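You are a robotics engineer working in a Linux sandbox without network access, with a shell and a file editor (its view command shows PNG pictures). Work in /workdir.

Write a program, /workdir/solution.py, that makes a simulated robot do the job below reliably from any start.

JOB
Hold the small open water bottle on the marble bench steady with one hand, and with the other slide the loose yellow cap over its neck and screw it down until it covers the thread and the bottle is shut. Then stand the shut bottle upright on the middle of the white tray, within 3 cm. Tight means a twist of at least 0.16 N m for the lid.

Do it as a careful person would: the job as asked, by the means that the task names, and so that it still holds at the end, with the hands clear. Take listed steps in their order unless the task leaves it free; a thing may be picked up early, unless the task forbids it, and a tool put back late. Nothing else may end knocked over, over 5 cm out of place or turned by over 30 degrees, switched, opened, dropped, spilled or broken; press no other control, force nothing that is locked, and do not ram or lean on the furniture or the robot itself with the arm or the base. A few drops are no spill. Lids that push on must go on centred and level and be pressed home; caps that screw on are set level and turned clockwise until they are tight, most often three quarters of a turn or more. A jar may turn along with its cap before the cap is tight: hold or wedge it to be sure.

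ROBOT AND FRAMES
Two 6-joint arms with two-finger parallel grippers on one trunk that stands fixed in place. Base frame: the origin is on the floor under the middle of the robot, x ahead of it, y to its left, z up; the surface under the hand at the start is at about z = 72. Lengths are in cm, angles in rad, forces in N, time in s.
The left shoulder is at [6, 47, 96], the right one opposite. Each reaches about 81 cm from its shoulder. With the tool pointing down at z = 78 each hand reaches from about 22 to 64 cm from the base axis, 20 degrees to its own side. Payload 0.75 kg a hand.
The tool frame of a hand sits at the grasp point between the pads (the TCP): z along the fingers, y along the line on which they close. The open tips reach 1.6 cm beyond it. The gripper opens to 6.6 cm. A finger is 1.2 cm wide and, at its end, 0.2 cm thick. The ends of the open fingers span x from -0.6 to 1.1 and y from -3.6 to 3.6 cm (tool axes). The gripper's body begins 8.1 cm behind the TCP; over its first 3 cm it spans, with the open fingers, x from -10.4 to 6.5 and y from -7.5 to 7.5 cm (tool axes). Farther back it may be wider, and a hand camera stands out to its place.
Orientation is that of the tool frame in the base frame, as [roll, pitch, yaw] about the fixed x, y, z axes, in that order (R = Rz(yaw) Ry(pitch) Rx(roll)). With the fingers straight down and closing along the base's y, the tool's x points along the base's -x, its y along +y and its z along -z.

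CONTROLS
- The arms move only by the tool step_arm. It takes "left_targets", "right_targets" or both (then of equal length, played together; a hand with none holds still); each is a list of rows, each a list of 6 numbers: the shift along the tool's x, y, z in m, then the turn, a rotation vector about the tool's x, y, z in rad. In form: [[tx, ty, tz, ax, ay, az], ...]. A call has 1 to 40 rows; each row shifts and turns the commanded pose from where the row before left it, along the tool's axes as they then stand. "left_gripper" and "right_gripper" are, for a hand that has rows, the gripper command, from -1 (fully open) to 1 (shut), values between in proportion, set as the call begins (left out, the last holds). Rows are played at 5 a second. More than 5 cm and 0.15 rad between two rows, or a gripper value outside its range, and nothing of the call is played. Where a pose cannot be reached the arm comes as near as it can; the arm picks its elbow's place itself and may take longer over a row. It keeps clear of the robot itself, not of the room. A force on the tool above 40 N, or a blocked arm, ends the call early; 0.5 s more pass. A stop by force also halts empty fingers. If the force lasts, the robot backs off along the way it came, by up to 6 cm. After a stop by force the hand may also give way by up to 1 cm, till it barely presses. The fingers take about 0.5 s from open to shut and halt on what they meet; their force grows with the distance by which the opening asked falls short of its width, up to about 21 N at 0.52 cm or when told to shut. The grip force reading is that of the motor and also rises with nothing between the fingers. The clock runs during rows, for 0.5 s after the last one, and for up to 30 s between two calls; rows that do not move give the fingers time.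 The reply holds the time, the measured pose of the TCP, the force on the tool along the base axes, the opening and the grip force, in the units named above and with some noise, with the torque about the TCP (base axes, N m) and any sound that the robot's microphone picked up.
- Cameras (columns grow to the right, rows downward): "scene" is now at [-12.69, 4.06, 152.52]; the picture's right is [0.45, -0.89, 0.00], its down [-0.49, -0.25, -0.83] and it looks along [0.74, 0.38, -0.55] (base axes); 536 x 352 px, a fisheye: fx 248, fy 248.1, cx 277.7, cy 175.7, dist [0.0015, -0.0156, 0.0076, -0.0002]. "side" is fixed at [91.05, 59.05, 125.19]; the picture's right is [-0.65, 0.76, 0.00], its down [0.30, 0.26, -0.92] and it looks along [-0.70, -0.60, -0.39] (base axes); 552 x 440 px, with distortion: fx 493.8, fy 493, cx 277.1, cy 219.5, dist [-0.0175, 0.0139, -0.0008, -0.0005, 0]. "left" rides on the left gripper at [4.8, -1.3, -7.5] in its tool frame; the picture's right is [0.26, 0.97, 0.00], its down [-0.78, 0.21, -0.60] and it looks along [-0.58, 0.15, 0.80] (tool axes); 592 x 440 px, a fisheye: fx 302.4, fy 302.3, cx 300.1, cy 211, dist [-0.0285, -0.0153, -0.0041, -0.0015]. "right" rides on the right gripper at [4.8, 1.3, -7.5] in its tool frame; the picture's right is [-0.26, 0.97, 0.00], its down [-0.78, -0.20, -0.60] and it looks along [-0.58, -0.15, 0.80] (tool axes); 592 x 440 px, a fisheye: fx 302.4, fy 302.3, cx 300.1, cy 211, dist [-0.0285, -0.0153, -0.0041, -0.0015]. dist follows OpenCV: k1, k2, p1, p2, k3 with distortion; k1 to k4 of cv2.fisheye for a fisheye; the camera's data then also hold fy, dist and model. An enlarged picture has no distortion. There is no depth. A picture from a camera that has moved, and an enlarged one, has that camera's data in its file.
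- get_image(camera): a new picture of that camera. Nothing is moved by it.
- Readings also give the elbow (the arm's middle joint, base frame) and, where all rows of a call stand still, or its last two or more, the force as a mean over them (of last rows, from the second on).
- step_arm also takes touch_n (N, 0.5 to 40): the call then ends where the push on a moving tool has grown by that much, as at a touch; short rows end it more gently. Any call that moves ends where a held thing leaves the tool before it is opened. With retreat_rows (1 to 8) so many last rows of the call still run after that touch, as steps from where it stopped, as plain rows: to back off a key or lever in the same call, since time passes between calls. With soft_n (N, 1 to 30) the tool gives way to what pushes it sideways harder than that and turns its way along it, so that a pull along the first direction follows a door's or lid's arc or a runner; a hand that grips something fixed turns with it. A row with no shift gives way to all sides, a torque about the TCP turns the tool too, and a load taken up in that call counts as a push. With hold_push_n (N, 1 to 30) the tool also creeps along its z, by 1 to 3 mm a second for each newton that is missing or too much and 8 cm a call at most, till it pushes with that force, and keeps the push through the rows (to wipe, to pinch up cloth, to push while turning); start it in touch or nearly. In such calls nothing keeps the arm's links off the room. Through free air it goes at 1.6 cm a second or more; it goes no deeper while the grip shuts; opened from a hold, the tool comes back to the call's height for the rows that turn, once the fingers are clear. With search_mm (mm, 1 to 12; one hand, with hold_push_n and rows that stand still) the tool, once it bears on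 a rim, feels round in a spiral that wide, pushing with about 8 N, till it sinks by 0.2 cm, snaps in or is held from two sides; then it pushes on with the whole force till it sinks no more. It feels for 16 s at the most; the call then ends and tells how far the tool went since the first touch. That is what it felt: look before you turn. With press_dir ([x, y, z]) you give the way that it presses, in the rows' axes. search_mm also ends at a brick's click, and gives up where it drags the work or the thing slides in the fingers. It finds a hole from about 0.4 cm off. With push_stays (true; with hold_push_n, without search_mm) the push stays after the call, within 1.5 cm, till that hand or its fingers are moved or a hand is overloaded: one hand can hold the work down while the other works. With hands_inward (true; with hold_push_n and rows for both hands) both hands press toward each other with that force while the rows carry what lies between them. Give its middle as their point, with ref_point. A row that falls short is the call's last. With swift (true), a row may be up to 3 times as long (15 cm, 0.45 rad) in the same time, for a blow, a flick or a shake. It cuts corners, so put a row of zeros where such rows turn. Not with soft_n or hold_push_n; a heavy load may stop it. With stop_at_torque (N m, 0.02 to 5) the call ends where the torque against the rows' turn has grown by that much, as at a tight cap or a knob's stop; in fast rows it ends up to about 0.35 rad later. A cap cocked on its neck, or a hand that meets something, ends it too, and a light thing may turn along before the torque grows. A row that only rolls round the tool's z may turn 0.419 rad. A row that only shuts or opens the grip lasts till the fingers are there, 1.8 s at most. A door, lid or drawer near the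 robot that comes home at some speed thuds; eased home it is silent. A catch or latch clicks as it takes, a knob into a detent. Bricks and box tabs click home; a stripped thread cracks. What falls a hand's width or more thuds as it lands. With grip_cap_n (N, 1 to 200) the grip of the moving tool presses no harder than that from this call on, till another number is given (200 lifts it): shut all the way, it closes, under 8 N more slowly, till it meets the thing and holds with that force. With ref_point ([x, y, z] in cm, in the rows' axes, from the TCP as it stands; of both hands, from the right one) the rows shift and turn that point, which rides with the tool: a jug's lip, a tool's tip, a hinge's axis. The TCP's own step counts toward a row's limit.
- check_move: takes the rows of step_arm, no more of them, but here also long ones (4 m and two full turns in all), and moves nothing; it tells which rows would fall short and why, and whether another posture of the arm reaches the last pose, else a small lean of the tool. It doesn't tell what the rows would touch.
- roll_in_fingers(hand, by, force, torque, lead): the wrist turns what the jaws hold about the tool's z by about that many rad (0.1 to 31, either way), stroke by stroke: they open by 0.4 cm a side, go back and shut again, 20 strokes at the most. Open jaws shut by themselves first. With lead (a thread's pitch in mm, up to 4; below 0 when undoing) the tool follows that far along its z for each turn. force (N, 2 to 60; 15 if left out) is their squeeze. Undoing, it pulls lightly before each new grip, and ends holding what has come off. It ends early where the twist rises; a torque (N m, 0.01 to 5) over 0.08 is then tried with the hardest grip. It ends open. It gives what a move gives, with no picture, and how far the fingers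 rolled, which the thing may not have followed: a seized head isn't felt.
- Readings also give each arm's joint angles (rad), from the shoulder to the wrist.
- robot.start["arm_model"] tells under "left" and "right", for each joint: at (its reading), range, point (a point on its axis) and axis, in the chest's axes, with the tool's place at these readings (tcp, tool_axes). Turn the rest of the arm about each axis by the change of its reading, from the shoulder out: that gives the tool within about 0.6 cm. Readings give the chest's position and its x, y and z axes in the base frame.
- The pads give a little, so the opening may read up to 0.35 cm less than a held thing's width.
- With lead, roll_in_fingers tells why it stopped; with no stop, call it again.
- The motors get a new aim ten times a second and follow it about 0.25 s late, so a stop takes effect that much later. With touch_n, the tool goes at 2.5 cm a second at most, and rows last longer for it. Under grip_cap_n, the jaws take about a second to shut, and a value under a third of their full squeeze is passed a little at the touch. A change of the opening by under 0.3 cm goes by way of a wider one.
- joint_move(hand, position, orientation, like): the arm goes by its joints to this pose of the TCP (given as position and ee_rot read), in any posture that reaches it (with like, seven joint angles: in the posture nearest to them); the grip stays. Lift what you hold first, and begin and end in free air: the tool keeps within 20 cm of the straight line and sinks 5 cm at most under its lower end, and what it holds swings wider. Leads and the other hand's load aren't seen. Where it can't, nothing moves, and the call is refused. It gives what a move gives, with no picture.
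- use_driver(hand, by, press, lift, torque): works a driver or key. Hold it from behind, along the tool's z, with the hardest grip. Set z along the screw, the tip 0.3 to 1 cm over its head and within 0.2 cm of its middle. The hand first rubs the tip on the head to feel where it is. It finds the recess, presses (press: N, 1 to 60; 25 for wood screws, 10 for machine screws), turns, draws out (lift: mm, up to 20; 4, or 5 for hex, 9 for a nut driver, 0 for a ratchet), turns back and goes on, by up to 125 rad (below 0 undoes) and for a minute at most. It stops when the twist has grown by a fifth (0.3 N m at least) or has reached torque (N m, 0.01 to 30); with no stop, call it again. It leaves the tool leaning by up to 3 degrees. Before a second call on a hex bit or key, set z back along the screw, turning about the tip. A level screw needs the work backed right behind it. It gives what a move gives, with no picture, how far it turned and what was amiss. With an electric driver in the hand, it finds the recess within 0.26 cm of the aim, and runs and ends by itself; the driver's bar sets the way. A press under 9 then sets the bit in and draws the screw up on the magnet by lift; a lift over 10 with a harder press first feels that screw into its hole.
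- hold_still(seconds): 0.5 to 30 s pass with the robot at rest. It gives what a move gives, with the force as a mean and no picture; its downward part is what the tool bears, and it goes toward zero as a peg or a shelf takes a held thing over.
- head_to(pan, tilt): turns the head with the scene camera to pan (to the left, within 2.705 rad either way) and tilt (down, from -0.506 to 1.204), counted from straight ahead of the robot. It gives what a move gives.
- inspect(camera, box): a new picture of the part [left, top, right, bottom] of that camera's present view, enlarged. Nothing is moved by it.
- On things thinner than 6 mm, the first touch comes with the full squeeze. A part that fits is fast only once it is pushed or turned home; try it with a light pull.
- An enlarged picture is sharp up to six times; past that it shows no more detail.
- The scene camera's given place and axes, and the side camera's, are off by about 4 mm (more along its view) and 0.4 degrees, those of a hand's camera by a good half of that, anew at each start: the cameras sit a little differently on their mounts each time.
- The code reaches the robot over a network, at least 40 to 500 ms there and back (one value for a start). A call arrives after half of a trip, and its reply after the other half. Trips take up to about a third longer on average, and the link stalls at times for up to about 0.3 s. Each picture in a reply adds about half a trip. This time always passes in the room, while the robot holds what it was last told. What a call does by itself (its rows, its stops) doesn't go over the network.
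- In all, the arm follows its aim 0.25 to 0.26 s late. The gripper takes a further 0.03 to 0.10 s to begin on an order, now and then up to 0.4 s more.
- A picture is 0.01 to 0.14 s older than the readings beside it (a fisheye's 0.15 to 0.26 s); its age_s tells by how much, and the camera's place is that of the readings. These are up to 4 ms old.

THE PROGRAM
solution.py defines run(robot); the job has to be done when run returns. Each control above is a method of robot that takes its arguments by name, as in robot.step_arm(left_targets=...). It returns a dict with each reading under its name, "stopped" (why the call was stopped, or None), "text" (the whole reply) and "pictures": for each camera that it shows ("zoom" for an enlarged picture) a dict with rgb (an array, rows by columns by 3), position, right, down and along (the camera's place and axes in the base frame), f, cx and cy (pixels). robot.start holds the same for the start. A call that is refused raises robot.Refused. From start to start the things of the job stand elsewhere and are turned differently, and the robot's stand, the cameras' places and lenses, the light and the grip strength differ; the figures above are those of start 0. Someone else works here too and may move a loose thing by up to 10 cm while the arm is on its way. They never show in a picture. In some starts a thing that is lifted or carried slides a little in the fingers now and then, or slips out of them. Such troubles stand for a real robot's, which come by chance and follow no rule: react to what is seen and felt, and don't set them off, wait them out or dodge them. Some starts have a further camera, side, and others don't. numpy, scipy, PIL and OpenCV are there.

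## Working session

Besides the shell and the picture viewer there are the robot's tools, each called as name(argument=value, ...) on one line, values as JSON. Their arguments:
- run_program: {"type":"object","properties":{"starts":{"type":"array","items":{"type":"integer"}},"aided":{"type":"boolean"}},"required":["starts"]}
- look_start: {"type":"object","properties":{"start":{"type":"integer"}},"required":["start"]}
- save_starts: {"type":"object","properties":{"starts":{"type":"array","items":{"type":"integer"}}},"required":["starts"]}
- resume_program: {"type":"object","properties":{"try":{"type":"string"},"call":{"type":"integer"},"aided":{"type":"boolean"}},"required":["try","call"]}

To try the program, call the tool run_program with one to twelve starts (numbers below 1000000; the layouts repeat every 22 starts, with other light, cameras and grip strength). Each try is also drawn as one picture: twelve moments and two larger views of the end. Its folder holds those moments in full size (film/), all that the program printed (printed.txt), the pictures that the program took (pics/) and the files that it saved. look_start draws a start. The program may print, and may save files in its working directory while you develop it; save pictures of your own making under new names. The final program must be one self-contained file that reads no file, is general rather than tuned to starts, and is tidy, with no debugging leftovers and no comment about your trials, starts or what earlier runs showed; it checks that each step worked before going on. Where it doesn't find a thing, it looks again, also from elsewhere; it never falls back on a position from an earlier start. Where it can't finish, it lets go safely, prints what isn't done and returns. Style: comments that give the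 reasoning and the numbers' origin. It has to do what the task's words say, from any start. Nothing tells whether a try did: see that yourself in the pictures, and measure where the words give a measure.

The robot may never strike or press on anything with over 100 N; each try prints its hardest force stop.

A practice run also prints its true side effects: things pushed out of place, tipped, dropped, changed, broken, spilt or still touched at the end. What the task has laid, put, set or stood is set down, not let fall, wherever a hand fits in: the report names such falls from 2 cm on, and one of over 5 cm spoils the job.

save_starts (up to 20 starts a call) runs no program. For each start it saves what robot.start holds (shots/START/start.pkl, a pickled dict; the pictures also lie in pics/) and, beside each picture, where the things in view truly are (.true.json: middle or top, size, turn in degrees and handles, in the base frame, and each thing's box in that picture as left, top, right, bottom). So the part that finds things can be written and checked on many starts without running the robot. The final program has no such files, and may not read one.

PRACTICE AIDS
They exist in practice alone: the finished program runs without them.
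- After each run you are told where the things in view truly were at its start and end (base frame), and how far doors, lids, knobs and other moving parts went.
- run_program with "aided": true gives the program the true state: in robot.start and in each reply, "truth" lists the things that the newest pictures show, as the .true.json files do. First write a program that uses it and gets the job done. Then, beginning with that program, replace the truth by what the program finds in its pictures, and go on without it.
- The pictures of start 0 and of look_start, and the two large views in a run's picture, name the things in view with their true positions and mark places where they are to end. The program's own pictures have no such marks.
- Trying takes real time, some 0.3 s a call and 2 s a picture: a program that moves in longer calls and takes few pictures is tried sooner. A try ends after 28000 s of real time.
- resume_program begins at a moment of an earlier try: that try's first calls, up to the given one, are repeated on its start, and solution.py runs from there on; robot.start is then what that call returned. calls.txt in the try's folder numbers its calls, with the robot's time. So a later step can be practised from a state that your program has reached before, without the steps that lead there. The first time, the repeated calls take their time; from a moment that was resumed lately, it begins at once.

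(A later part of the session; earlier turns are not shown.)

```bash
cd /workdir && sed -n 1,420p dev/f/final_039.py
```

```text
"""Screws the yellow cap onto the water bottle and stands the bottle on the white tray.

1. The head camera finds tray, bottle and cap. If the hands cannot both work where these are,
   the right hand makes room first.
2. The left hand holds the bottle's body from the side.
3. The right hand slides the cap over the neck and turns it till the twist has risen.
4. The left hand carries the shut bottle by its neck to the middle of the tray.

The arms' readings are off by degrees, so every approach is steered by pictures. Every step ends
with a check; if one fails, the hands let go safely and the job goes on from a fresh look.
Lengths are in cm, angles in rad, twists in N m and places in the base frame.
"""
import cv2
import numpy as np
from scipy.optimize import least_squares
from scipy.spatial.transform import Rotation

BENCH = 72.0                           # height of the marble, as given
# Sizes of the things, measured on them and in enlarged pictures.
CAP_R, CAP_H = 1.58, 1.3
CAP_TOP_R, CAP_SHOULDER = 1.53, 0.55   # the cap's rounded upper rim: radius, height over its middle
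BAND_R, BAND_H = 1.59, 0.45            # the yellow band that stays on the neck, under the thread
BAND_UP, LIP_UP = 19.85, 21.3          # the band's middle and the bottle's lip, over its foot
LABEL_UP = (7.0, 11.5)
BODY_R = 3.2
# The cap's middle over the band's: resting on the lip, slid over the neck, screwed home.
ON_LIP, SEATED, HOME = LIP_UP - BAND_UP + CAP_H / 2, 1.42, 1.15
THREAD = 1.5 * np.pi                   # three quarters of a turn from seated to home
TRAY_SIZE, TRAY_RIM = (23.1, 29.7), 1.9
TRAY_FLOOR = BENCH + 0.4
TRAY_WALL = 2.5                        # from the tray's outline in to its flat floor
SPAN = 6.6                             # of the open fingers, as given
UP = np.array([0.0, 0.0, 1.0])


class Trouble(Exception):
    """A step did not work."""


# ---------------------------------------------------------------- geometry

def turn_of(vector):
    return Rotation.from_rotvec(vector).as_matrix()


def vector_of(turn):
    return Rotation.from_matrix(turn).as_rotvec()


def unit(v):
    return v / np.linalg.norm(v, axis=-1, keepdims=True)


def flat(v):
    """Length as seen from above."""
    return np.linalg.norm(v[..., :2], axis=-1)


def bearing(v):
    return np.arctan2(v[..., 1], v[..., 0])


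def way(heading):
    return np.stack([np.cos(heading), np.sin(heading), 0 * heading], -1)


def at(place, z):
    return np.array([place[0], place[1], z])


def circle(radius, count, height=0.0):
    return radius * way(np.arange(count) * 2 * np.pi / count) + height * UP


def peak_offset(before, peak, after):
    """Where a parabola through three samples has its top."""
    return 0.5 * (before - after) / np.minimum(before - 2 * peak + after, -1e-9)


def tray_distance(points, tray):
    """How far points lie outside the tray's outline, seen from above; below 0 inside it."""
    middle, heading = tray
    beyond = np.abs(((points - middle) @ turn_of(heading * UP))[..., :2]) - np.array(TRAY_SIZE) / 2
    return np.linalg.norm(np.maximum(beyond, 0), axis=-1) + np.minimum(beyond.max(-1), 0)


# ---------------------------------------------------------------- pictures

class View:
    """A picture with its lens and the pose from which it was taken."""

    WIDEST = 1.4    # rad off the axis; past the pictures' corners the lens model folds back

    def __init__(self, picture):
        self.rgb = picture["rgb"].astype(np.float32)
        self.place = np.array(picture["position"], float)
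        axes = np.c_[picture["right"], picture["down"], picture["along"]]
        self.axes = Rotation.from_matrix(axes).as_matrix()
        self.focal = np.array([picture["f"], picture.get("fy", picture["f"])])
        self.middle = np.array([picture["cx"], picture["cy"]]) - 0.5   # to pixel middles
        self.fisheye = picture["dist"] if picture.get("model") == "fisheye" else None
        self.located = False    # whether the marble has confirmed the pose

    def bend(self, angle):
        """The factor of OpenCV's fisheye model."""
        return 1 + sum(k * angle ** (2 * i + 2) for i, k in enumerate(self.fisheye))

    def pixels(self, points):
        """Where points of the base frame lie in the picture."""
        c = (points - self.place) @ self.axes
        if self.fisheye is None:
            scale = 1 / np.maximum(c[..., 2], 1e-3)
        else:
            off = np.maximum(flat(c), 1e-9)
            angle = np.minimum(np.arctan2(off, c[..., 2]), self.WIDEST)
            scale = angle * self.bend(angle) / off
        return c[..., :2] * scale[..., None] * self.focal + self.middle

    def at_height(self, pixels, z):
        """The points at height z that these pixels show."""
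        off = (np.asarray(pixels, float) - self.middle) / self.focal
        if self.fisheye is not None:
            angle = bent = np.maximum(flat(off), 1e-9)
            for _ in range(10):
                angle = np.minimum(bent / self.bend(angle), self.WIDEST)
            off = off * (np.tan(angle) / bent)[..., None]
        rays = np.concatenate([off, np.ones_like(off[..., :1])], -1) @ self.axes.T
        return self.place + rays * ((z - self.place[2]) / rays[..., 2])[..., None]

    def colours(self, points):
        return sample(self.rgb, self.pixels(points))

    def back(self, points):
        """The level direction from points toward the camera."""
        return unit((self.place - points) * [1, 1, 0])


def sample(image, pixels):
    """Image values at a table of pixel places; black beyond the border."""
    pixels = np.clip(pixels, -9, 9999).astype(np.float32)
    return cv2.remap(image, pixels[..., 0], pixels[..., 1], cv2.INTER_LINEAR)


def blue_share(rgb):
    """Blue over red, which brightness leaves alone: about 0.16 for the cap, 0.55 for the marble
    and over 0.85 for tray and label. The limits below lie between these; under 60 of 255 a
    channel is too dark to tell, as on the robot itself."""
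    return (rgb[..., 2] + 2) / (rgb[..., 0] + 2)


def is_yellow(rgb):
    green = rgb[..., 1] / (rgb[..., 0] + 1)    # less is orange or brown, more is green
    return (blue_share(rgb) < 0.33) & (green > 0.62) & (green < 1.0) & (rgb[..., 0] > 60)


def is_pale(rgb):
    return (blue_share(rgb) > 0.76) & (rgb[..., 2] > 60)


def yellow_spots(view, z):
    """Where the yellow pixels (3000 at most) lie at this height, within the arms' range."""
    pixels = np.argwhere(is_yellow(view.rgb))[:, ::-1]
    spots = view.at_height(pixels[::len(pixels) // 3000 + 1], z)
    return spots[(spots[:, 0] > 17) & (spots[:, 0] < 70) & (spots[:, 1] > -55) & (spots[:, 1] < 42)]


def find_cap(view, z=BENCH + CAP_H / 2):
    """The middle of a cap-sized yellow patch at this height, or None. A place scores 1 if all
    is yellow within the cap's radius and nothing 1 cm outside it."""
    spots = yellow_spots(view, z)
    if not len(spots):
        return None
    inside, around = np.r_[circle(0.5, 6), circle(1.25, 18)], circle(CAP_R + 1, 24)
    score = (is_yellow(view.colours(spots[:, None] + inside)).mean(1)
             - is_yellow(view.colours(spots[:, None] + around)).mean(1))
    near = (score > score.max() - 0.1) & (flat(spots - spots[score.argmax()]) < CAP_R)
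    return spots[near].mean(0) if score.max() > 0.75 else None


def bottle_guesses(view):
    """Up to four places, best first, where something pale and as slim as the bottle stands."""
    spots = np.mgrid[20:68, -45:45, 0:1].reshape(3, -1).T + BENCH * UP
    back = view.back(spots)
    across = np.cross(UP, back)

    def pale(side, front, heights):
        base = spots + side * across + front * back
        return is_pale(view.colours(base[:, None] + heights[:, None] * UP)).mean(1)

    # Pale on the body's front, but not beside it, and not before the foot or at the neck.
    heights = np.arange(3.0, 12.0)
    score = (np.mean([pale(side, 2.5, heights) for side in (-2, 0, 2)], 0)
             - np.mean([pale(side, 0, heights) for side in (-4.5, 4.5)], 0)
             - 0.5 * pale(0, 0, np.array([-6.0, -5.0, 18.0, 19.0])))
    guesses = []
    while score.max() > 0.3 and len(guesses) < 4:
        guesses.append(spots[score.argmax()])
        score[flat(spots - guesses[-1]) < 2 * BODY_R] = 0
    return guesses


def find_band(view, foot, near=None):
    """The middle of the yellow band, or None. It is known by the label under it or, since a
    hand may hide that, by being within 1 cm of a given place."""
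    spots = yellow_spots(view, foot + BAND_UP)
    if not len(spots):
        return None
    # Only the half that faces the camera shows plainly; each spot is tried as its nearest point.
    back = view.back(spots)
    across = np.cross(UP, back)
    spots = spots - BAND_R * back

    def arc(radius, half_angle, drop=0.0):
        a = np.linspace(-half_angle, half_angle, 15)[:, None]
        rim = np.cos(a) * back[:, None] + np.sin(a) * across[:, None]
        return view.colours(spots[:, None] + radius * rim - drop * UP)

    score = is_yellow(arc(BAND_R - 0.05, 1.4)).mean(1) - is_yellow(arc(BAND_R + 0.4, 1.4, 0.4)).mean(1)
    if near is None:
        label = [is_pale(arc(BODY_R, 0.8, BAND_UP - up)).mean(1) for up in np.linspace(*LABEL_UP, 4)]
        score *= np.mean(label, 0) > 0.5
    else:
        score *= flat(spots - near) < 1.0
    return spots[score.argmax()] if score.max() > 0.5 else None


def find_tray(view):
    """The tray's middle and heading, or None: where its outline is pale inside and has 2 cm
    of marble round it. Dark parts (the robot) count neither way, so a third may be hidden."""
    cell = 0.5
    xs, ys = np.arange(0, 85, cell), np.arange(-35, 70, cell)
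    grid = np.stack(np.broadcast_arrays(xs[:, None], ys, BENCH + TRAY_RIM), -1)
    rgb = view.colours(grid)
    vote = np.where(is_pale(rgb), 1, np.where((rgb[..., 0] > 60) & (blue_share(rgb) < 0.7), -1, 0))
    span = np.arange(-22, 22.1, cell)     # half the diagonal, and the margin
    offsets = np.stack(np.broadcast_arrays(span[:, None], span, 0), -1)
    best, tray = 0.55, None
    for heading in np.radians(np.arange(0, 180, 3)):
        out = tray_distance(offsets, (np.zeros(3), heading))
        shape = np.where(out <= 0, 1, np.where(out < 2, -1, 0)).astype(np.float32)
        score = cv2.filter2D(vote.astype(np.float32), -1, shape, borderType=cv2.BORDER_CONSTANT)
        share = score.max() / np.abs(shape).sum()
        if share > best:
            best, tray = share, (grid[np.unravel_index(score.argmax(), score.shape)], heading)
    return tray


def fit_edges(view, rim, middle, leeway, reaches):
    """Moves an upright, round, yellow thing till its outline lies on the yellow edges.

    rim(back) gives points of the outline, counted from the middle, and the way that is outward
    at each; back points from the thing toward the camera. leeway is how far the middle may be
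    off along x, y and z; reaches are the search widths of each round.
    Returns the middle and the share of the outline that lies within 0.05 cm of an edge.
    """
    yellowness = view.rgb[..., 0] * 0.55 - view.rgb[..., 2]      # zero on marble
    yellowness = cv2.GaussianBlur(np.maximum(yellowness, 0), (0, 0), 1.0)
    change = np.zeros(3)
    for reach in reaches:
        points, outward = rim(view.back(middle + change))
        points = points + middle
        start = view.pixels(points + change)
        per_cm = view.focal[0] / np.linalg.norm(middle + change - view.place)
        normal = unit(view.pixels(points + change + 0.01 * outward) - start)
        # Across the outline, in half pixels: the steepest fall that has yellow just inside it.
        steps = np.arange(-reach * per_cm, reach * per_cm + 0.1, 0.5)
        lines = start[:, None] + steps[:, None] * normal[:, None]
        profile = sample(yellowness, lines)
        inside = is_yellow(sample(view.rgb, lines[:, 2:-2] - 2.5 * normal[:, None]))
        fall = (profile[:, :-4] - profile[:, 4:]) * inside
        best = np.clip(fall.argmax(1), 1, fall.shape[1] - 2)
        before, peak, after = (fall[np.arange(len(best)), best + k] for k in (-1, 0, 1))
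        found = peak > 3    # above the grain
        if found.sum() < 10:
            return middle, 0.0
        edge = steps[best + 2] + 0.5 * np.clip(peak_offset(before, peak, after), -1, 1)

        def misses(change):
            return (((view.pixels(points + change) - start) * normal).sum(1) - edge)[found] / per_cm

        # Edges scatter by about 0.02 cm; neighbours share their errors, hence the loose 0.1.
        # The logarithm keeps edges of other things from pulling.
        def costs(change):
            miss, soft = misses(change), max(0.02, reach / 6)
            return np.r_[np.sign(miss) * soft * np.sqrt(np.log1p((miss / soft) ** 2)) / 0.1, change / leeway]

        change = least_squares(costs, change).x
    return middle + change, (np.abs(misses(change)) < 0.05).sum() / len(points)


def fit_cap(view, middle, leeway, reaches=(0.5, 0.25, 0.12)):
    """The held cap seen from above: its lower rim bounds it in front, its upper rim behind,
    and the fingers hide its sides."""
    def rim(back):
        outward = circle(1, 72)
        outward = outward[np.abs(outward @ back) > 0.2]
        return np.where((outward @ back)[:, None] > 0, CAP_R * outward - CAP_H / 2 * UP,
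                        CAP_TOP_R * outward + CAP_SHOULDER * UP), outward
    return fit_edges(view, rim, middle, leeway, reaches)


def fit_band(view, middle, leeway, reaches=(0.5, 0.25, 0.12)):
    """The band seen from above: the lower edge of the half that faces the camera."""
    def rim(back):
        outward = circle(1, 120)
        outward = outward[outward @ back > 0]
        return BAND_R * outward - BAND_H / 2 * UP, outward
    return fit_edges(view, rim, middle, leeway, reaches)


def best_of(fits):
    return max(fits, key=lambda fit: fit[1])


def best_shift(view, image, outline, outward, rounds):
    """The shift that lays an outline where the image is lower inside it than outside.

    Each round tries a grid round the last result: (step, steps each way per axis, distance
    of the samples from the outline). Returns the shift and the mean contrast there.
    """
    image, shift = cv2.GaussianBlur(image, (0, 0), 1.0), np.zeros(3)
    for step, counts, apart in rounds:
        shifts = shift + step * np.mgrid[tuple(np.s_[-n:n + 1] for n in counts)].reshape(3, -1).T
        outside, inside = (sample(image, view.pixels(shifts[:, None] + outline + side * outward))
                           for side in (apart, -apart))
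        contrast = (outside - inside).mean(1)
        shift = shifts[contrast.argmax()]
    return shift, contrast.max()


def find_neck(view, guess, capped):
    """The band's middle as seen from below, by the outline of the yellow, or None.
    It is sought 2.5 cm each way, more than a level hand is off."""
    outward = circle(1, 48)
    facing = outward @ view.back(guess)
    front, sides = outward[facing > 0], outward[np.abs(facing + 0.15) < 0.35]
    radius, height = (CAP_TOP_R, HOME + CAP_SHOULDER) if capped else (BAND_R, BAND_H / 2)
    outline = guess + np.r_[radius * front + height * UP, BAND_R * sides - BAND_H / 4 * UP]
    # Clipped at the marble's value, so that an edge against white counts no more than another.
    shift, contrast = best_shift(view, np.minimum(blue_share(view.rgb), 0.65), outline, np.r_[front, sides],
                                 ((0.15, (17, 17, 7), 0.14), (0.04, (9, 9, 9), 0.08)))
    return guess + shift if contrast > 0.1 else None


def find_tips(view, place, axes):
    """How far the open, dark fingertips lie from where the camera's data put them (tool axes).
    That is the error of the camera's mount; zero if the tips do not stand out."""
    corners = np.array([[-0.25, 0, 0.9], [-0.1, 0, 1.6], [0.85, 0, 1.6], [1.08, 0, 0.9]])   # of a tip
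    edges = np.diff(corners, axis=0)
    outline = (corners[:-1, None] + np.linspace(0.1, 0.9, 6)[:, None] * edges[:, None]).reshape(-1, 3)
    outline = np.r_[outline + [0, SPAN / 2, 0], outline - [0, SPAN / 2, 0]]
    outward = np.tile(np.repeat(unit(np.cross(edges, [0, 1, 0])), 6, 0), (2, 1))
    shift, contrast = best_shift(view, np.log(view.rgb.sum(2) + 30), place + outline @ axes.T,
                                 outward @ axes.T, ((0.08, (10, 10, 10), 0.1), (0.02, (6, 6, 6), 0.1)))
    return shift @ axes if contrast > 0.4 else np.zeros(3)


class Marble:
    """The veins of the bench as the head camera sees them: a map to find a hand camera by.

    The arms' readings are off by degrees, the head camera only by tenths of one. So a hand
    picture is laid flat on the bench and its pose is changed till the veins meet the map's.
    """

    CELL = 0.15     # about a pixel of an enlarged head picture
    XS, YS = np.arange(18, 85, CELL), np.arange(-66, 48, CELL)

    def __init__(self, views):
        self.grid = np.stack(np.broadcast_arrays(self.XS[:, None], self.YS, BENCH), -1)
        veins, seen = zip(*map(self.veins, views))
        self.map = sum(veins) / np.maximum(sum(seen), 1)

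    def veins(self, view):
        """Fine contrast of the marble seen from above, and where marble is seen at all."""
        rgb = cv2.GaussianBlur(view.colours(self.grid), (0, 0), 1.0) + 1
        share, light = blue_share(rgb), rgb.sum(2)
        seen = (share > 0.38) & (share < 0.74) & (light > 120)
        seen = cv2.erode(seen.astype(np.uint8), np.ones((5, 5), np.uint8)).astype(np.float32)
        grey = np.log(rgb[..., 1] + rgb[..., 2]) * seen
        smooth = cv2.GaussianBlur(grey, (0, 0), 6) / (cv2.GaussianBlur(seen, (0, 0), 6) + 1e-6)
        # Clipped at a vein's contrast, or the edges of the arms' shadows would outweigh them.
        return np.clip((grey - smooth) * seen, -0.06, 0.06), seen

    def matches(self, view, half, reach):
        """Pairs of places: a patch of the picture, and where the map has that patch."""
        veins, seen = self.veins(view)
        pairs = []
        for i in range(half, len(self.XS) - half, half):
            for j in range(half, len(self.YS) - half, half):
                box = np.s_[i - half:i + half, j - half:j + half]
                if seen[box].mean() < 0.8:
                    continue
                top, left = max(i - half - reach, 0), max(j - half - reach, 0)
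                area = self.map[top:i + half + reach, left:j + half + reach]
                fit = cv2.matchTemplate(area, veins[box], cv2.TM_CCORR)
                a, b = np.unravel_index(fit.argmax(), fit.shape)
                if not (0 < a < fit.shape[0] - 1 and 0 < b < fit.shape[1] - 1):
                    continue
                full = np.linalg.norm(veins[box]) * np.linalg.norm(area[a:a + 2 * half, b:b + 2 * half])
                if fit[a, b] > 0.45 * full:
                    slip = [top + a + half - i + peak_offset(*fit[a - 1:a + 2, b]),
                            left + b + half - j + peak_offset(*fit[a, b - 1:b + 2]), 0]
                    pairs.append((self.grid[i, j], self.grid[i, j] + self.CELL * np.array(slip)))
        return np.array(pairs)

    def refine(self, view):
        """Fits the view's pose to the matches, coarse to fine. True if most of them agree."""
        place, axes = view.place, view.axes
        change = np.zeros(6)
        # In cells. The first reach, 6.6 cm, covers 6 degrees at 60 cm from the camera.
        for half, reach, slack in ((24, 44, 3.0), (16, 8, 1.2), (16, 4, 0.8)):
            pairs = self.matches(view, half, reach)
            if len(pairs) < 12:
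                return False
            rays = (pairs[:, 0] - view.place) @ view.axes

            def misses(change):
                eye, along = place + change[3:], rays @ (turn_of(change[:3]) @ axes).T
                hit = eye + along * ((BENCH - eye[2]) / along[:, 2])[:, None]
                return (hit - pairs[:, 1])[:, :2] / self.CELL
```

```bash
cd /workdir && sed -n 420,800p dev/f/final_039.py
```

```text
                return (hit - pairs[:, 1])[:, :2] / self.CELL

            for scale in (10 * slack, 3 * slack, slack):    # expected changes: 0.1 rad, 1 cm
                change = least_squares(lambda c: np.r_[misses(c).ravel(), c[:3] * 10, c[3:]],
                                       change, loss="cauchy", f_scale=scale).x
            view.place, view.axes = place + change[3:], turn_of(change[:3]) @ axes
        good = flat(misses(change)) < 1.5
        return good.sum() >= 50 and good.mean() > 0.5

    def locate(self, view):
        """Puts the view at its true pose and marks it as located, or leaves it as it was."""
        place, axes = view.place, view.axes
        # A nod of a few degrees stretches a slanting view past matching, so several are tried.
        for nod in (0, 0.05, -0.05, 0.1, -0.1):
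            view.place, view.axes = place, turn_of(nod * unit(np.cross(UP, axes[:, 2]))) @ axes
            if self.refine(view):
                view.located = True
                return
        view.place, view.axes = place, axes


# ---------------------------------------------------------------- arms

FREE = [0, 1, 3, 4, 5, 6]    # the readings list seven joints, of which the third is fixed
# Friction holds each joint this far behind its command, whichever way it last went
# (measured by reversing the joints). At the shoulder that is 1 cm at the tool.
PLAY = np.array([2.5, 18.0, 7.0, 2.0, 3.0, 3.0]) / 1000
OPEN, SHUT = -1.0, 1.0


def pointing_down(heading):
    """Tool axes with the fingers straight down and the camera looking along the heading."""
    return turn_of(heading * UP) @ np.diag([-1.0, 1.0, -1.0])


def pointing_out(heading, dip=0.0):
    """Tool axes with the fingers along the heading, closing level, the camera below."""
    return turn_of(heading * UP) @ turn_of([0, dip - np.pi / 2, 0]) @ pointing_down(0)


class Arm:
    """One arm, moved in true coordinates.

    It keeps three things: the joints last commanded (rows count from there), where each joint
    stands in its play, and how far the true hand lies from the pose that is read.
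    """

    def __init__(self, rig, name):
        self.rig, self.name = rig, name
        model, chest = rig.state["arm_model"][name], rig.state["chest position"]
        self.rest = np.array(model["at"])[FREE]
        self.limits = np.array(model["range"])[FREE].T
        self.points = np.array(model["point"])[FREE] + chest
        self.hinges = unit(np.array(model["axis"])[FREE])
        self.rest_place = np.array(model["tcp"]) + chest
        self.rest_axes = Rotation.from_matrix(np.array(model["tool_axes"]).T).as_matrix()
        self.shoulder = self.points[1]
        self.shift, self.twist = np.zeros(3), np.eye(3)
        self.mount = find_tips(View(rig.state["pictures"][name]), *self.read_pose())
        self.command, self.play = self.joints(), np.zeros(6)

    def reading(self, what):
        return np.array(self.rig.state[f"{self.name}_{what}"])

    def read_pose(self):
        return self.reading("position"), Rotation.from_euler("xyz", self.reading("ee_rot")).as_matrix()

    def place(self):
        return self.read_pose()[0] + self.shift

    def axes(self):
        return self.twist @ self.read_pose()[1]

    def width(self):
        return float(self.reading("grip_width"))

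    def holds(self):
        """Whether shut fingers have something between them; the thinnest is the 2.3 cm neck."""
        return self.width() > 1.0

    def forward(self, joints):
        """The tool's place and axes at these joint angles, and the Jacobian."""
        turn, offset, hinges, points = np.eye(3), np.zeros(3), [], []
        for hinge, point, angle in zip(self.hinges, self.points, joints - self.rest):
            hinges.append(turn @ hinge)
            points.append(turn @ point + offset)
            step = turn_of(hinge * angle)
            offset, turn = offset + turn @ (point - step @ point), turn @ step
        place = turn @ self.rest_place + offset
        jacobian = np.c_[np.cross(hinges, place - np.array(points)), hinges].T
        return place, turn @ self.rest_axes, jacobian

    def inverse(self, place, axes, joints):
        """The joint angles near the given ones that reach a pose, or None."""
        weight = np.array([1, 1, 1, 30, 30, 30])     # 1 rad counts as 30 cm, a link's length
        for _ in range(50):
            reached, turned, jacobian = self.forward(joints)
            miss = weight * np.r_[place - reached, vector_of(axes @ turned.T)]
            if np.linalg.norm(miss) < 2e-3:
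                return joints
            jacobian = weight[:, None] * jacobian
            step = np.linalg.solve(jacobian.T @ jacobian + 0.05 * np.eye(6), jacobian.T @ miss)
            joints = np.clip(joints + step * min(1, 0.3 / np.abs(step).max()), *self.limits)
        return None

    def joints(self):
        """From the tool's pose where that works, since it is read more finely than the joints."""
        coarse = self.reading("joint angles")[FREE]
        fine = self.inverse(*self.read_pose(), coarse)
        return coarse if fine is None else fine

    def plan(self, place, axes, pace, spin):
        """Joint commands along the straight way to a true pose, each led by the joints' play."""
        start_place, start_axes = self.read_pose()
        shift, turn = place - self.place(), vector_of(self.twist.T @ axes @ start_axes.T)
        rows = max(np.linalg.norm(shift) / pace, np.linalg.norm(turn) / spin)
        count = int(np.clip(np.ceil(rows), 1, 38))      # two more are added; a call takes 40
        joints = turned_at = self.joints()
        base, play, commands = self.command - self.play - joints, self.play, []
        for part in np.arange(1, count + 1) / count:
            joints = self.inverse(start_place + part * shift, turn_of(part * turn) @ start_axes, joints)
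            if joints is None:
                raise Trouble(f"the {self.name} hand cannot reach that far")
            moves = np.abs(joints - turned_at) > 0.0007     # less is within the readings' noise
            play = np.where(moves, PLAY * np.sign(joints - turned_at), play)
            turned_at = np.where(moves, joints, turned_at)
            commands.append(base + joints + play)
        # Reversing the play adds up to 3 cm to the first row; halved, it stays under the 5 allowed.
        return [(self.command + commands[0]) / 2, *commands]

    def send(self, commands, grip=None, **options):
        """Plays joint commands as rows. True if they ran to their end."""
        before = self.joints()
        poses = [self.forward(joints)[:2] for joints in [self.command, *commands]]
        rows = [[*((p1 - p0) @ a0 / 100).tolist(), *vector_of(a0.T @ a1).tolist()]
                for (p0, a0), (p1, a1) in zip(poses, poses[1:])]
        options[f"{self.name}_targets"] = rows + [[0.0] * 6]    # a still row, for the arm's lag
        if grip is not None:
            options[f"{self.name}_gripper"] = grip
        reply = self.rig.act("step_arm", **options)
        if reply["stopped"] or "out of reach" in reply["text"]:
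            self.command, self.play = self.joints(), np.zeros(6)    # as the robot itself does
            return False
        self.play = np.clip(self.play + commands[-1] - self.command - (self.joints() - before), -PLAY, PLAY)
        self.command = commands[-1]
        return True

    def move(self, place, axes=None, pace=2.5, spin=0.1):
        """Straight to a true pose, at so many cm and rad a row."""
        return self.send(self.plan(place, self.axes() if axes is None else axes, pace, spin))

    def travel(self, place, axes=None, **speeds):
        """A move through what should be free air."""
        if not self.move(place, axes, **speeds):
            raise Trouble(f"the {self.name} hand was stopped on its way")

    def settle(self, place, axes, within, tries, pace=1.0):
        """Repeats a move till the readings show the hand there."""
        for _ in range(tries):
            askew = np.linalg.norm(vector_of(axes @ self.axes().T))
            if np.linalg.norm(place - self.place()) < within and askew < max(0.01, within / 20):
                break
            self.move(place, axes, pace=pace)

    def bear_down(self, place, axes):
        """Lowers the hand over the place in small steps, till what it holds stops it. That is
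        told by the way made, under a third of a step, as friction drowns so light a force."""
        for _ in range(8):
            height = self.place()[2]
            self.move(at(place, height - 0.35), axes, pace=0.2)
            if height - self.place()[2] < 0.12:
                break

    def roll(self, angle, sink=0.0, spin=0.14, **options):
        """Turns the last joint alone, so about the fingers' true axis, while sinking so many cm."""
        down = np.linalg.solve(self.forward(self.command)[2], np.r_[-sink * UP, 0, 0, 0])
        count = max(int(np.ceil(abs(angle) / spin)), 1)
        return self.send([self.command + part * (down + angle * np.eye(6)[5])
                          for part in np.arange(1, count + 1) / count], **options)

    def unwind(self):
        """Brings a wound wrist back; a straight move might take the short way, into its stop.
        A hand that points down faces ahead when its last joint equals its first."""
        joints = self.joints()
        if abs(joints[5] - joints[0]) > 1.2:
            self.roll(joints[0] - joints[5], spin=0.3)

    def grip(self, value):
        """Takes a second: the fingers need half of one, and may begin as much late."""
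        self.send([self.command] * 4, grip=value)

    def grasp(self, thing, least, most):
        """Shuts the fingers, and checks by their width that they have the thing."""
        self.grip(SHUT)
        if not least < self.width() < most:
            raise Trouble(f"the {thing} is not between the fingers")

    def swing(self, place, axes, like):
        """By the joints to a true pose; for changes of posture, in free air."""
        place, axes = place - self.shift, self.twist.T @ axes
        joints, before = self.inverse(place, axes, np.array(like, float)), self.joints()
        if joints is None:
            raise Trouble(f"the {self.name} hand cannot reach that far")
        self.rig.act("joint_move", hand=self.name, position=place.tolist(),
                      orientation=Rotation.from_matrix(axes).as_euler("xyz").tolist(),
                      like=np.insert(joints, 2, 0).tolist())
        self.command, self.play = joints, PLAY * np.sign(joints - before)

    def look(self, marble=None):
        """A picture from the hand camera at its true pose; the marble, if given, renews that."""
        view = self.rig.picture(self.name)
        tool, tool_axes = self.read_pose()
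        read_place, read_axes = view.place - tool_axes @ self.mount, view.axes
        view.place = self.place() + self.twist @ (read_place - tool)
        view.axes = self.twist @ read_axes
        if marble is not None:
            marble.locate(view)
        if view.located:
            self.twist = view.axes @ read_axes.T
            self.shift = view.place + self.twist @ (tool - read_place) - tool
        return view


class Rig:
    """The robot with its latest readings."""

    def __init__(self, robot):
        self.robot, self.state = robot, robot.start
        self.left, self.right = Arm(self, "left"), Arm(self, "right")

    def ask(self, tool, **arguments):
        try:
            return getattr(self.robot, tool)(**arguments)
        except self.robot.Refused as refusal:
            raise Trouble(f"the robot refused {tool} ({refusal})") from refusal

    def act(self, tool, **arguments):
        self.state = self.ask(tool, **arguments)
        return self.state

    def picture(self, camera):
        return View(self.ask("get_image", camera=camera)["pictures"][camera])

    def enlarged(self, camera, view, point, half):
        """So many pixels each way round a point of a view, enlarged, at that view's pose."""
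        size = np.array(view.rgb.shape[1::-1])
        middle = np.clip(np.round(view.pixels(np.array(point, float))), half, size - half)
        box = [int(edge) for edge in (*(middle - half), *(middle + half))]
        zoom = View(self.ask("inspect", camera=camera, box=box)["pictures"]["zoom"])
        zoom.place, zoom.axes = view.place, view.axes
        return zoom


# ---------------------------------------------------------------- the job

# Beside the shoulders: above the bottle, and out of the head camera's view of the bench.
PARK = {"left": np.array([22.0, 42.0, 110.0]), "right": np.array([28.0, -42.0, 110.0])}
# From these places the hand cameras cover the part of the bench that the arms reach.
LOOKOUTS = [("right", 30, -25), ("left", 30, 20), ("right", 28, -5), ("right", 44, -25), ("left", 44, 25)]
HAND = 20.0                # wrist to TCP, from the arm's model
NECK_GRIP = 0.9            # TCP over the band; the slanted tips then end where the cone begins
BODY_GRIP = 12.0           # TCP over the foot: high, to be stiff, but 2 cm under the cone
CAP_GRIP = 1.25            # TCP over the cap's middle; the tips then end 0.3 over its lower rim
OVER_BOTTLE = BENCH + LIP_UP + 2.3 + CAP_H / 2 + CAP_GRIP    # a held cap clears the lip by 2.3
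# Readings of a grip lie up to 0.35 under the true width, and over it if the grip is askew.
CAP_WIDTH, NECK_WIDTH, BODY_WIDTH = (2.7, 3.4), (2.0, 3.5), (5.3, 6.3)
WIND = 2.7                 # the last joint is wound this far; its stops are at 3.05
LEAD = (SEATED - HOME) / THREAD     # how far the cap sinks per rad
TIGHT = 0.16               # as given
ROUNDS = 12                # of looking and acting; a job without a hitch takes two to four


class Job:
    """What is known of the things, and the steps that are done to them."""

    def __init__(self, robot):
        self.rig = Rig(robot)
        self.left, self.right = self.rig.left, self.rig.right
        self.wide = self.marble = None     # the head camera's whole picture, and the bench's map
        self.tray = None                   # middle and heading
        self.band = None                   # its middle stands for the bottle's place
        self.floor = BENCH                 # what the bottle stands on
        self.cap = None                    # where it lies, or last lay, on the bench
        self.cap_in_hand = self.capped = self.shut = False

    # ---- looking

    def survey(self):
        """Clears the hands away and finds everything anew."""
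        self.let_go()
        self.rig.act("head_to", pan=0, tilt=0.85)     # at the middle of the arms' range
        self.wide = self.rig.picture("scene")
        left_half, right_half = self.half_bench(1), self.half_bench(-1)
        self.marble = Marble([left_half, right_half])
        self.tray = self.search("tray", find_tray, [left_half, self.wide])
        guesses = bottle_guesses(self.wide)
        if self.band is not None:     # where it was just put: its label is lost against the tray
            guesses.insert(0, at(self.band, BENCH))
        views = (self.from_head(guess + 13 * UP, 40) for guess in guesses)     # label to lip
        self.band, on_neck = self.search("bottle", self.find_bottle, views)
        self.floor, self.capped = self.floor_at(self.band), on_neck or self.shut
        if not self.capped:
            self.cap = self.search("cap", find_cap, [right_half, left_half])

    def from_head(self, point, half):
        """A new, enlarged head picture of so many pixels each way round a point."""
        return self.rig.enlarged("scene", self.wide, point, half)

    def half_bench(self, side):
        """The bench before the left (1) or the right (-1) arm."""
        return self.from_head([45, 25 * side, BENCH], 90)

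    def search(self, name, finder, views):
        """Tries the head's views first, then the hand cameras from several places."""
        for view in views:
            found = finder(view)
            if found is not None:
                return found
        for side, x, y in LOOKOUTS:
            arm = getattr(self.rig, side)
            arm.travel(np.array([x, y, BENCH + LIP_UP + 12]), pointing_down(0))
            found = finder(arm.look(self.marble))
            self.park(arm)
            if found is not None:
                return found
        raise Trouble(f"the {name} is not to be seen")

    def find_bottle(self, view):
        """The band's middle and whether the cap is on the neck, or None."""
        band = find_band(view, BENCH)
        if band is not None and self.floor_at(band) > BENCH:
            band = find_band(view, TRAY_FLOOR)
        if band is None:
            return None
        cap = find_cap(view, band[2] + HOME)
        on_neck = cap is not None and flat(cap - band) < CAP_R
        return (at(cap, band[2]) if on_neck else band), on_neck

    def check_bottle(self):
        """Where the head camera sees the band now. Someone may have moved the bottle, so this
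        comes before each approach; 1.2 cm off still leaves the neck between open fingers."""
        view = self.from_head(self.band - 7 * UP, 40)
        seen = find_cap(view, self.band[2] + HOME) if self.capped else find_band(view, self.floor, self.band)
        if seen is None or flat(seen - self.band) > 1.2:
            raise Trouble("the bottle is not where it was")
        return at(seen, self.floor + BAND_UP)

    # ---- where there is room

    def floor_at(self, place):
        return TRAY_FLOOR if tray_distance(place, self.tray) < 0 else BENCH

    def room_at(self, places):
        """How much a bottle standing at these places has to spare from tray rim and cap."""
        out = tray_distance(places, self.tray)
        room = np.maximum(out, -out - TRAY_WALL)
        return (room if self.capped else np.minimum(room, flat(places - self.cap) - CAP_R)) - BODY_R

    def side_heading(self, place):
        """The level left hand points away from its shoulder, but is turned right as far as keeps
        it off the robot's platform: the wrist ahead of x = 26, the gripper's wide body, 11 cm
        behind the TCP, ahead of 29."""
        room = np.minimum((place[..., 0] - 26) / HAND, (place[..., 0] - 29) / 11)
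        return np.minimum(bearing(place - self.left.shoulder), -np.arccos(np.clip(room, -0.2, 1)))

    def stretch(self, places):
        """By how much the left arm is too short to lift the bottle at these places. By the arm's
        model its wrist then gets 48.5 cm from the shoulder."""
        return flat(places - HAND * way(self.side_heading(places)) - self.left.shoulder) - 48.5

    def unfit(self, places):
        """By how much a place for the open bottle fails its worst demand; below 0 it is good."""
        lacks = [self.stretch(places),
                 flat(places - self.right.shoulder) - 53.5,       # right hand's reach over the lip
                 28 - places[..., 0],                             # left hand off the platform
                 BODY_R + 1.1 - tray_distance(places, self.tray)]
        if not self.capped:
            # The right gripper, 7.5 cm to each side, has to get at the cap past the bottle and
            # past the left gripper's body, which reaches up to 10.4 cm from its axis.
            left_body = places - 13 * way(self.side_heading(places))
            lacks += [7.5 + BODY_R + 1.6 - flat(places - self.cap), 7.5 + 10.4 - flat(left_body - self.cap)]
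```

```bash
cd /workdir && sed -n 800,1200p dev/f/final_039.py
```

```text
            lacks += [7.5 + BODY_R + 1.6 - flat(places - self.cap), 7.5 + 10.4 - flat(left_body - self.cap)]
        return np.max(lacks, 0)

    # ---- carrying and letting go

    def carry(self, arm, goal, attitude, leg, slide):
        """Lifts the held bottle, takes it toward goal() in legs and sets it down.

        attitude(place) gives the hand's axes, slide() how far the bottle has sunk in the
        fingers. It goes low, so that it stays standing should it slip out. One that has slid,
        or is barely squeezed, is set down at the first free place, to be gripped anew.
        True if it got there.
        """
        place = arm.place()
        over_foot, sunk, arrived = place[2] - self.floor, 0.0, False
        free = self.room_at(np.linspace(self.band, goal(), 30)).min() > 0.5
        foot = (self.floor if free else BENCH + TRAY_RIM) + 1.5    # more than a loaded arm sags
        try:
            for _ in range(30):
                high, ahead = foot + over_foot + sunk, at(goal() - place, 0)
                if arm.place()[2] > high - 0.4:     # up first, then along
                    place = place + ahead * min(1, leg / max(flat(ahead), 1e-6))
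                arm.travel(at(place, high), attitude(place), pace=0.9, spin=0.05)    # no sloshing
                sunk = slide()
                arrived = flat(goal() - arm.place()) < 0.6
                loose = sunk > 0.4 or arm.reading("gripper_force") < 8
                if arrived or (loose and self.room_at(place) > 0.5):
                    break
        finally:
            self.floor = self.floor_at(place)
            self.band = at(place, self.floor + BAND_UP)
            if arm.holds():
                self.set_down(arm, at(place, self.floor + over_foot + sunk), attitude(place))
        return arrived

    def set_down(self, arm, place, axes):
        """Lowers the bottle, the last part in 0.4 cm steps till the hand sinks no more."""
        if arm.place()[2] > place[2] + 1.2:
            arm.move(place + 0.8 * UP, axes, pace=0.5)
        heights = [arm.place()[2]]
        for _ in range(12):
            arm.move(at(place, heights[-1] - 0.4), axes, pace=0.2)
            heights.append(arm.place()[2])
            # Friction alone can stall the arm for one step, so above the place it takes two.
            steps = 1 if heights[-1] < place[2] else 2
            if len(heights) > steps and heights[-1 - steps] - heights[-1] < 0.12 * steps:
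                break
        arm.grip(OPEN)

    def lay_cap(self, place):
        """Carries the cap level from where the hand is to over the place, and sets it down."""
        right, axes = self.right, self.right.axes()
        right.move(at(place, right.place()[2]), axes, pace=1.5)
        right.move(place + (CAP_GRIP + 1.0) * UP, axes, pace=2.0)
        right.bear_down(place, axes)
        right.grip(OPEN)
        self.cap_in_hand = False

    def park(self, arm):
        """Takes an open hand straight up off whatever it is at, then aside."""
        place = arm.place()
        if arm.joints()[4] < 0.3:      # the wrist is bent up: a level hand, in another posture
            arm.move(at(place, BENCH + LIP_UP + 12.5))     # its body, too, is then over the cap
            arm.swing(PARK[arm.name], pointing_down(0), arm.rest)
            return
        if place[2] < OVER_BOTTLE - 0.5:
            arm.move(at(place, OVER_BOTTLE + 1), pace=1.5)
        arm.unwind()
        if np.linalg.norm(place - PARK[arm.name]) > 2:
            arm.move(PARK[arm.name], pointing_down(0))

    def let_go(self):
        """Lays a held cap back, opens both hands and parks them. The bottle is never in the air
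        here, since carry() sets it down whatever happens."""
        right = self.right
        if self.cap_in_hand and right.holds():
            right.settle(at(right.place(), OVER_BOTTLE), right.axes(), 1.0, 2)
            right.unwind()
            right.move(at(self.cap, OVER_BOTTLE), self.over_cap())
            self.lay_cap(self.cap)
        self.cap_in_hand = False
        for arm in (right, self.left):
            if arm.width() < SPAN - 0.15:
                arm.grip(OPEN)
        for arm in (right, self.left):
            self.park(arm)

    # ---- making room

    def make_room(self):
        """Shifts the bottle to the nearest place with 1.8 cm to spare, which is about how far
        off it may land; if the cap leaves no such place, lays that aside first."""
        places = np.mgrid[24:52:0.5, -28:12:0.5, 0:1].reshape(3, -1).T + self.band[2] * UP
        blocked = self.room_at(np.linspace(self.band, places, 20)[3:]).min(0) < 1
        cost = np.maximum(self.unfit(places), -1.8) + blocked + 0.01 * flat(places - self.band)
        spot = places[cost.argmin()]
        aside = np.array([[x, -30.0, BENCH + CAP_H / 2] for x in (30, 38, 46)])    # before the right arm
        cap_can_go = not self.capped and flat(self.cap - self.band) > 12 and self.cap[1] > aside[0, 1] + 8
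        if self.unfit(spot) > -0.7 and cap_can_go:
            self.pick_cap()
            self.right.travel(self.right.place() + 1.5 * UP, pace=1.0)
            self.lay_cap(aside[flat(aside - self.band).argmax()])
        else:
            self.shift_bottle(spot)

    def slanted(self, place):
        """The right hand's axes at the neck: steep, or flatter where it must reach far."""
        out = place - self.right.shoulder
        return pointing_out(bearing(out), np.interp(flat(out), [62, 72], [1.0, 0.6]))

    def home_on_band(self):
        """Renews the band's place from the right camera; under 40 % of its edge is no sighting."""
        view = self.right.look(self.marble)
        self.band, seen = fit_band(view, self.band, (0.4, 0.4, 0.05), (0.8, 0.5, 0.25, 0.12))
        if seen < 0.4:
            raise Trouble("the bottle is not where it was")

    def shift_bottle(self, spot):
        """The right hand carries the bottle by its neck. The legs are 2.5 cm, less than the
        foot's radius, so that a bottle that has slid and drags is not tipped."""
        right, axes = self.right, self.slanted(self.band)
        right.travel(self.band + NECK_GRIP * UP - 11 * axes[:, 2], axes)
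        right.look(self.marble)
        self.check_bottle()
        for back in (5, 0):
            right.travel(self.band + NECK_GRIP * UP - back * axes[:, 2], axes, pace=1.5)
            self.home_on_band()
        for _ in range(8):
            right.settle(self.band + NECK_GRIP * UP, self.slanted(self.band), 0.25, 3)
            right.grasp("neck", *NECK_WIDTH)
            self.home_on_band()
            in_tool = (self.band - right.place()) @ right.axes()
            if self.carry(right, lambda: spot, self.slanted, 2.5, lambda: self.band_sunk(in_tool)):
                break
            self.home_on_band()
        right.travel(right.place() - 8 * right.axes()[:, 2], pace=1.5)

    def band_sunk(self, in_tool):
        """How far the right camera sees the band below its former place in the tool's axes."""
        right = self.right
        view = right.look(self.marble)
        was = right.place() + right.axes() @ in_tool
        band, seen = best_of(fit_band(view, was - low * UP, (0.05, 0.05, 0.3)) for low in (0, 0.6, 1.2, 1.8))
        if seen < 0.3 or not right.holds():
            raise Trouble("the bottle has slipped from the fingers")
        return was[2] - band[2]

    # ---- holding the bottle

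    def reach_bottle(self):
        """The left hand comes level round the neck, where it has 2 cm to spare on each side."""
        left, heading = self.left, self.side_heading(self.band)
        standoff = self.band - 13 * way(heading)
        wrist = standoff - HAND * way(heading) - left.shoulder
        posture = [-bearing(wrist), 0.2, 2.2, 0, -0.8, 0]      # elbow up, wrist bent up
        left.swing(at(standoff, BENCH + LIP_UP + 10.5), pointing_out(heading, 0.1), posture)
        self.check_bottle()
        for height, dip in ((-1, 0.42), (-3, 0.5)):            # dipped, the camera sees marble
            left.travel(standoff + height * UP, pointing_out(heading, dip))
            if left.look(self.marble).located:
                break
        else:
            raise Trouble("the left hand cannot tell where it is")
        for back in (7, 3, 0):
            self.check_bottle()
            left.travel(self.band - UP - back * way(heading), pointing_out(heading), pace=1.5)
            self.home_on_neck()

    def home_on_neck(self):
        """The level hand sees no marble, so the neck tells it where it is."""
        seen = find_neck(self.left.look(), self.band, self.capped)
        if seen is None:
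            raise Trouble("the left hand does not see the neck")
        self.left.shift = self.left.shift + self.band - seen

    def hold_bottle(self):
        """The fingers, only 0.2 cm wider than the body, slide down over it from the neck, where
        the cone guides them."""
        left, level = self.left, pointing_out(self.side_heading(self.band))
        left.settle(self.band - 2.5 * UP, level, 0.15, 3)
        self.home_on_neck()
        body = at(self.band, self.floor + BODY_GRIP)
        left.settle(body + 4 * UP, level, 0.15, 2)
        left.travel(body, level, pace=0.6)
        left.grasp("bottle", *BODY_WIDTH)
        self.band = self.check_bottle()

    # ---- the cap

    def over_cap(self):
        """The right hand's axes at the cap. Near the bottle it turns its narrow side to that."""
        toward = bearing(self.band - self.cap)
        return pointing_down(toward - np.pi / 2 * np.sign(toward) if flat(self.band - self.cap) < 17 else 0)

    def pick_cap(self):
        """Comes straight down on the cap, finding it anew at three heights."""
        right, axes = self.right, self.over_cap()
        right.travel(at(self.cap, OVER_BOTTLE + 1), axes)
        for height in (16, 7, 3.5):
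            right.travel(at(self.cap, BENCH + height), axes, pace=2.0)
            cap = find_cap(right.look(self.marble))
            if cap is None or flat(cap - self.cap) > 2.0:     # the room beside it was reckoned there
                raise Trouble("the cap is not where it was")
            self.cap = cap
        goal = self.cap + CAP_GRIP * UP
        right.settle(goal + 0.6 * UP, axes, 0.15, 2)     # centred before the tips near the bench
        right.settle(goal, axes, 0.12, 3)
        right.grasp("cap", *CAP_WIDTH)
        self.cap_in_hand = True

    def sight(self, marble=None):
        """The middle of the held cap, which may have slid in the fingers. Renews the band's
        place from the same picture, so that the camera's own error cancels between the two."""
        right = self.right
        if right.width() < CAP_WIDTH[0] - 0.2:
            raise Trouble("the cap has slipped from the fingers")
        zoom = self.rig.enlarged("right", right.look(marble), self.band + 2 * UP, 110)
        cap, cap_seen = best_of(fit_cap(zoom, right.place() + (CAP_GRIP + slid) * right.axes()[:, 2], 0.3)
                                for slid in (0, 0.6))
        # The cap is blacked out, or its edge would be taken for the band's.
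        outline = cap + np.r_[circle(CAP_R + 0.1, 36, -CAP_H / 2), circle(CAP_R + 0.1, 36, CAP_H / 2)]
        cv2.fillConvexPoly(zoom.rgb, cv2.convexHull(zoom.pixels(outline).round().astype(np.int32)), (0, 0, 0))
        guesses = at(self.band, self.floor + BAND_UP) + np.r_[circle(0, 1), circle(0.6, 4)]
        band, band_seen = best_of(fit_band(zoom, guess, (0.5, 0.5, 0.15)) for guess in guesses)
        if min(cap_seen, band_seen) < 0.35:
            raise Trouble("cap and neck are not to be made out")
        self.band = band
        return cap

    def line_up(self, axes):
        """Brings the cap just over the lip, to within 0.1 cm of the neck's axis. Gives the TCP's
        place for the cap to sit on the neck."""
        right = self.right
        right.travel(at(self.band, OVER_BOTTLE) - 0.3 * axes[:, 0], axes)   # a little back: more band shows
        for step in range(6):
            cap = self.sight(None if step else self.marble)
            miss = self.band + ON_LIP * UP - cap
            if step == 5 or miss[2] > 0.3 or (flat(miss) < 0.1 and miss[2] > -0.65):
                return right.place() + miss - (ON_LIP - SEATED) * UP
            right.move(right.place() + miss + (0.35 if step else 0.7) * UP, axes, pace=0.5)

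    def set_cap_on(self):
        """Slides the held cap over the neck. On the lip it stands 0.7 cm higher than seated,
        and is then lifted and lined up again."""
        right = self.right
        axes = pointing_down(bearing(-right.axes()[:, 0]))
        for _ in range(3):
            right.settle(at(right.place(), OVER_BOTTLE), axes, 1.0, 2, pace=3.0)
            seat = self.line_up(axes)
            right.move(seat - 0.15 * UP, axes, pace=0.25)
            right.bear_down(seat, axes)
            if right.place()[2] < seat[2] + 0.4:
                break
        self.capped, self.cap_in_hand = True, False

    def grip_on_neck(self, angle):
        """Lets the cap settle level on the neck, winds the last joint to this angle and grips
        the cap anew, centred and at full depth."""
        right = self.right
        right.grip(OPEN)
        right.roll(angle - right.joints()[5], spin=0.3)
        right.look(self.marble)
        axes = pointing_down(bearing(-right.axes()[:, 0]))
        for _ in range(2):
            cap = find_cap(right.look(), self.floor + BAND_UP + SEATED)
            if cap is None or flat(cap - self.band) > CAP_R:
                raise Trouble("the cap is not on the neck")
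            right.settle(cap + CAP_GRIP * UP, axes, 0.12, 3)
        right.grasp("cap", *CAP_WIDTH)

    def turn_cap(self):
        """Turns the cap clockwise in one stroke. True if it ran its thread and then came tight."""
        right = self.right
        # Three quarters of the thread must run free; a cap that binds sooner is cocked.
        free = []
        for _ in range(3):
            if not right.roll(THREAD / 4, THREAD / 4 * LEAD, 0.12, stop_at_torque=0.3):
                return False
            free.append(right.reading("wrist_torque")[2])
        if free[-1] > 0.25:
            return False
        # What was read meanwhile is the wrist's own friction, 0.12 N m at most, and is taken off.
        friction, twist, firm = min(np.median(free), 0.12), 0.0, 0
        for _ in range(30):
            angle, spin = (0.25, 0.085) if twist < 0.1 else (0.06, 0.03)     # gently, once it bites
            angle = min(angle, right.limits[1, 5] - 0.05 - right.joints()[5])
            if angle < 0.03:
                break
            right.roll(angle, angle * LEAD, spin)
            if right.width() < CAP_WIDTH[0]:
                raise Trouble("the cap has slipped from the fingers")
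            # The reading scatters by 0.05: three times that much over tight, or once twice tight.
            twist = right.reading("wrist_torque")[2] - friction
            firm += twist > TIGHT + 0.05
            if firm == 3 or twist > 2 * TIGHT:
                return True
        return False

    def screw_cap(self):
        """Puts the cap on and turns it tight. Only a stroke along the whole thread proves that
        it went on straight, so a cap that binds early or never is taken off again."""
        right = self.right
        if self.capped:
            right.travel(at(self.band, OVER_BOTTLE), pointing_down(0))
        else:
            self.pick_cap()
        for _ in range(3):
            if self.cap_in_hand:
                self.set_cap_on()
            self.grip_on_neck(-WIND)
            right.bear_down(right.place(), right.axes())     # onto the thread's start
            if self.turn_cap():
                self.shut = True
                right.grip(OPEN)
                self.park(right)
                return
            print("The cap did not run its thread; it is taken off and set on anew.")
            self.grip_on_neck(WIND)
            for _ in range(2):      # 5.4 rad back, more than the thread is long
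                if not right.roll(-WIND, -WIND * LEAD):
                    raise Trouble("the cap does not come off")
            self.capped, self.cap_in_hand = False, True
        raise Trouble("the cap does not catch the thread")

    # ---- to the tray

    def stand_on_tray(self):
        """The left hand carries the bottle by the neck, with the cap's rim resting on its fingers."""
        left = self.left

        def level(place):
            return pointing_out(self.side_heading(place))

        left.grip(OPEN)
        left.travel(at(left.place(), self.band[2] - 1), level(self.band), pace=1.0)
        self.home_on_neck()
        left.settle(self.band - 0.15 * UP, level(self.band), 0.15, 3)
        left.grasp("neck", *NECK_WIDTH)
        width = left.width()
        self.carry(left, lambda: self.tray[0], level, 8, lambda: self.cap_sunk(width))

    def cap_sunk(self, width):
        """Fingers that stand wider have the cap between them, not on them: it is 1 cm lower.
        On the last leg the head camera also tells anew where tray and cap are, for the tray
        may have been moved, and the arm's error changes with its posture."""
        left = self.left
        if not left.holds():
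            raise Trouble("the bottle has slipped from the fingers")
        sunk, place = 1.0 if left.width() > width + 0.2 else 0.0, left.place()
        if flat(self.tray[0] - place) < 8:
            self.tray = find_tray(self.half_bench(1)) or self.tray
            cap = find_cap(self.from_head(place, 20), place[2] + HOME + 0.15 - sunk)
            if cap is not None:
                left.shift = left.shift + at(cap - place, 0)
        return sunk

    # ---- all together

    def work(self):
        """Looks, does what is left to do, and looks again. True once it sees the job done."""
        shifts, troubles = 0, []
        for _ in range(ROUNDS):
            try:
                self.survey()
                # The 3 cm allowed, less 1 cm for the error of seeing bottle and tray.
                if self.shut and flat(self.band - self.tray[0]) < 2.0:
                    return True
                lack = self.stretch(self.band) if self.shut else self.unfit(self.band)
                if lack > (0 if shifts < 3 else 1):     # where room is scarce, the spare 1 cm must do
                    shifts += 1
                    self.make_room()
                    continue
                self.reach_bottle()
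                if not self.shut:
                    self.hold_bottle()
                    self.screw_cap()
                self.stand_on_tray()
            except Trouble as trouble:
                print(f"Letting go and looking again: {trouble}.")
                troubles.append(str(trouble))
                if troubles[-3:] == [str(trouble)] * 3:
                    break
        return False


def run(robot):
    """Does the job; where it cannot, lets go and says what is left."""
    job = Job(robot)
    if job.work():
        print("Done: the bottle is shut and stands on the middle of the tray.")
        return
    try:
        job.let_go()
    except Trouble as trouble:
        print(f"The hands are not parked: {trouble}.")
    if not job.shut:
        print("Not done: the cap is not screwed on tight.")
    print("Not done: the bottle does not stand on the middle of the tray.")
```

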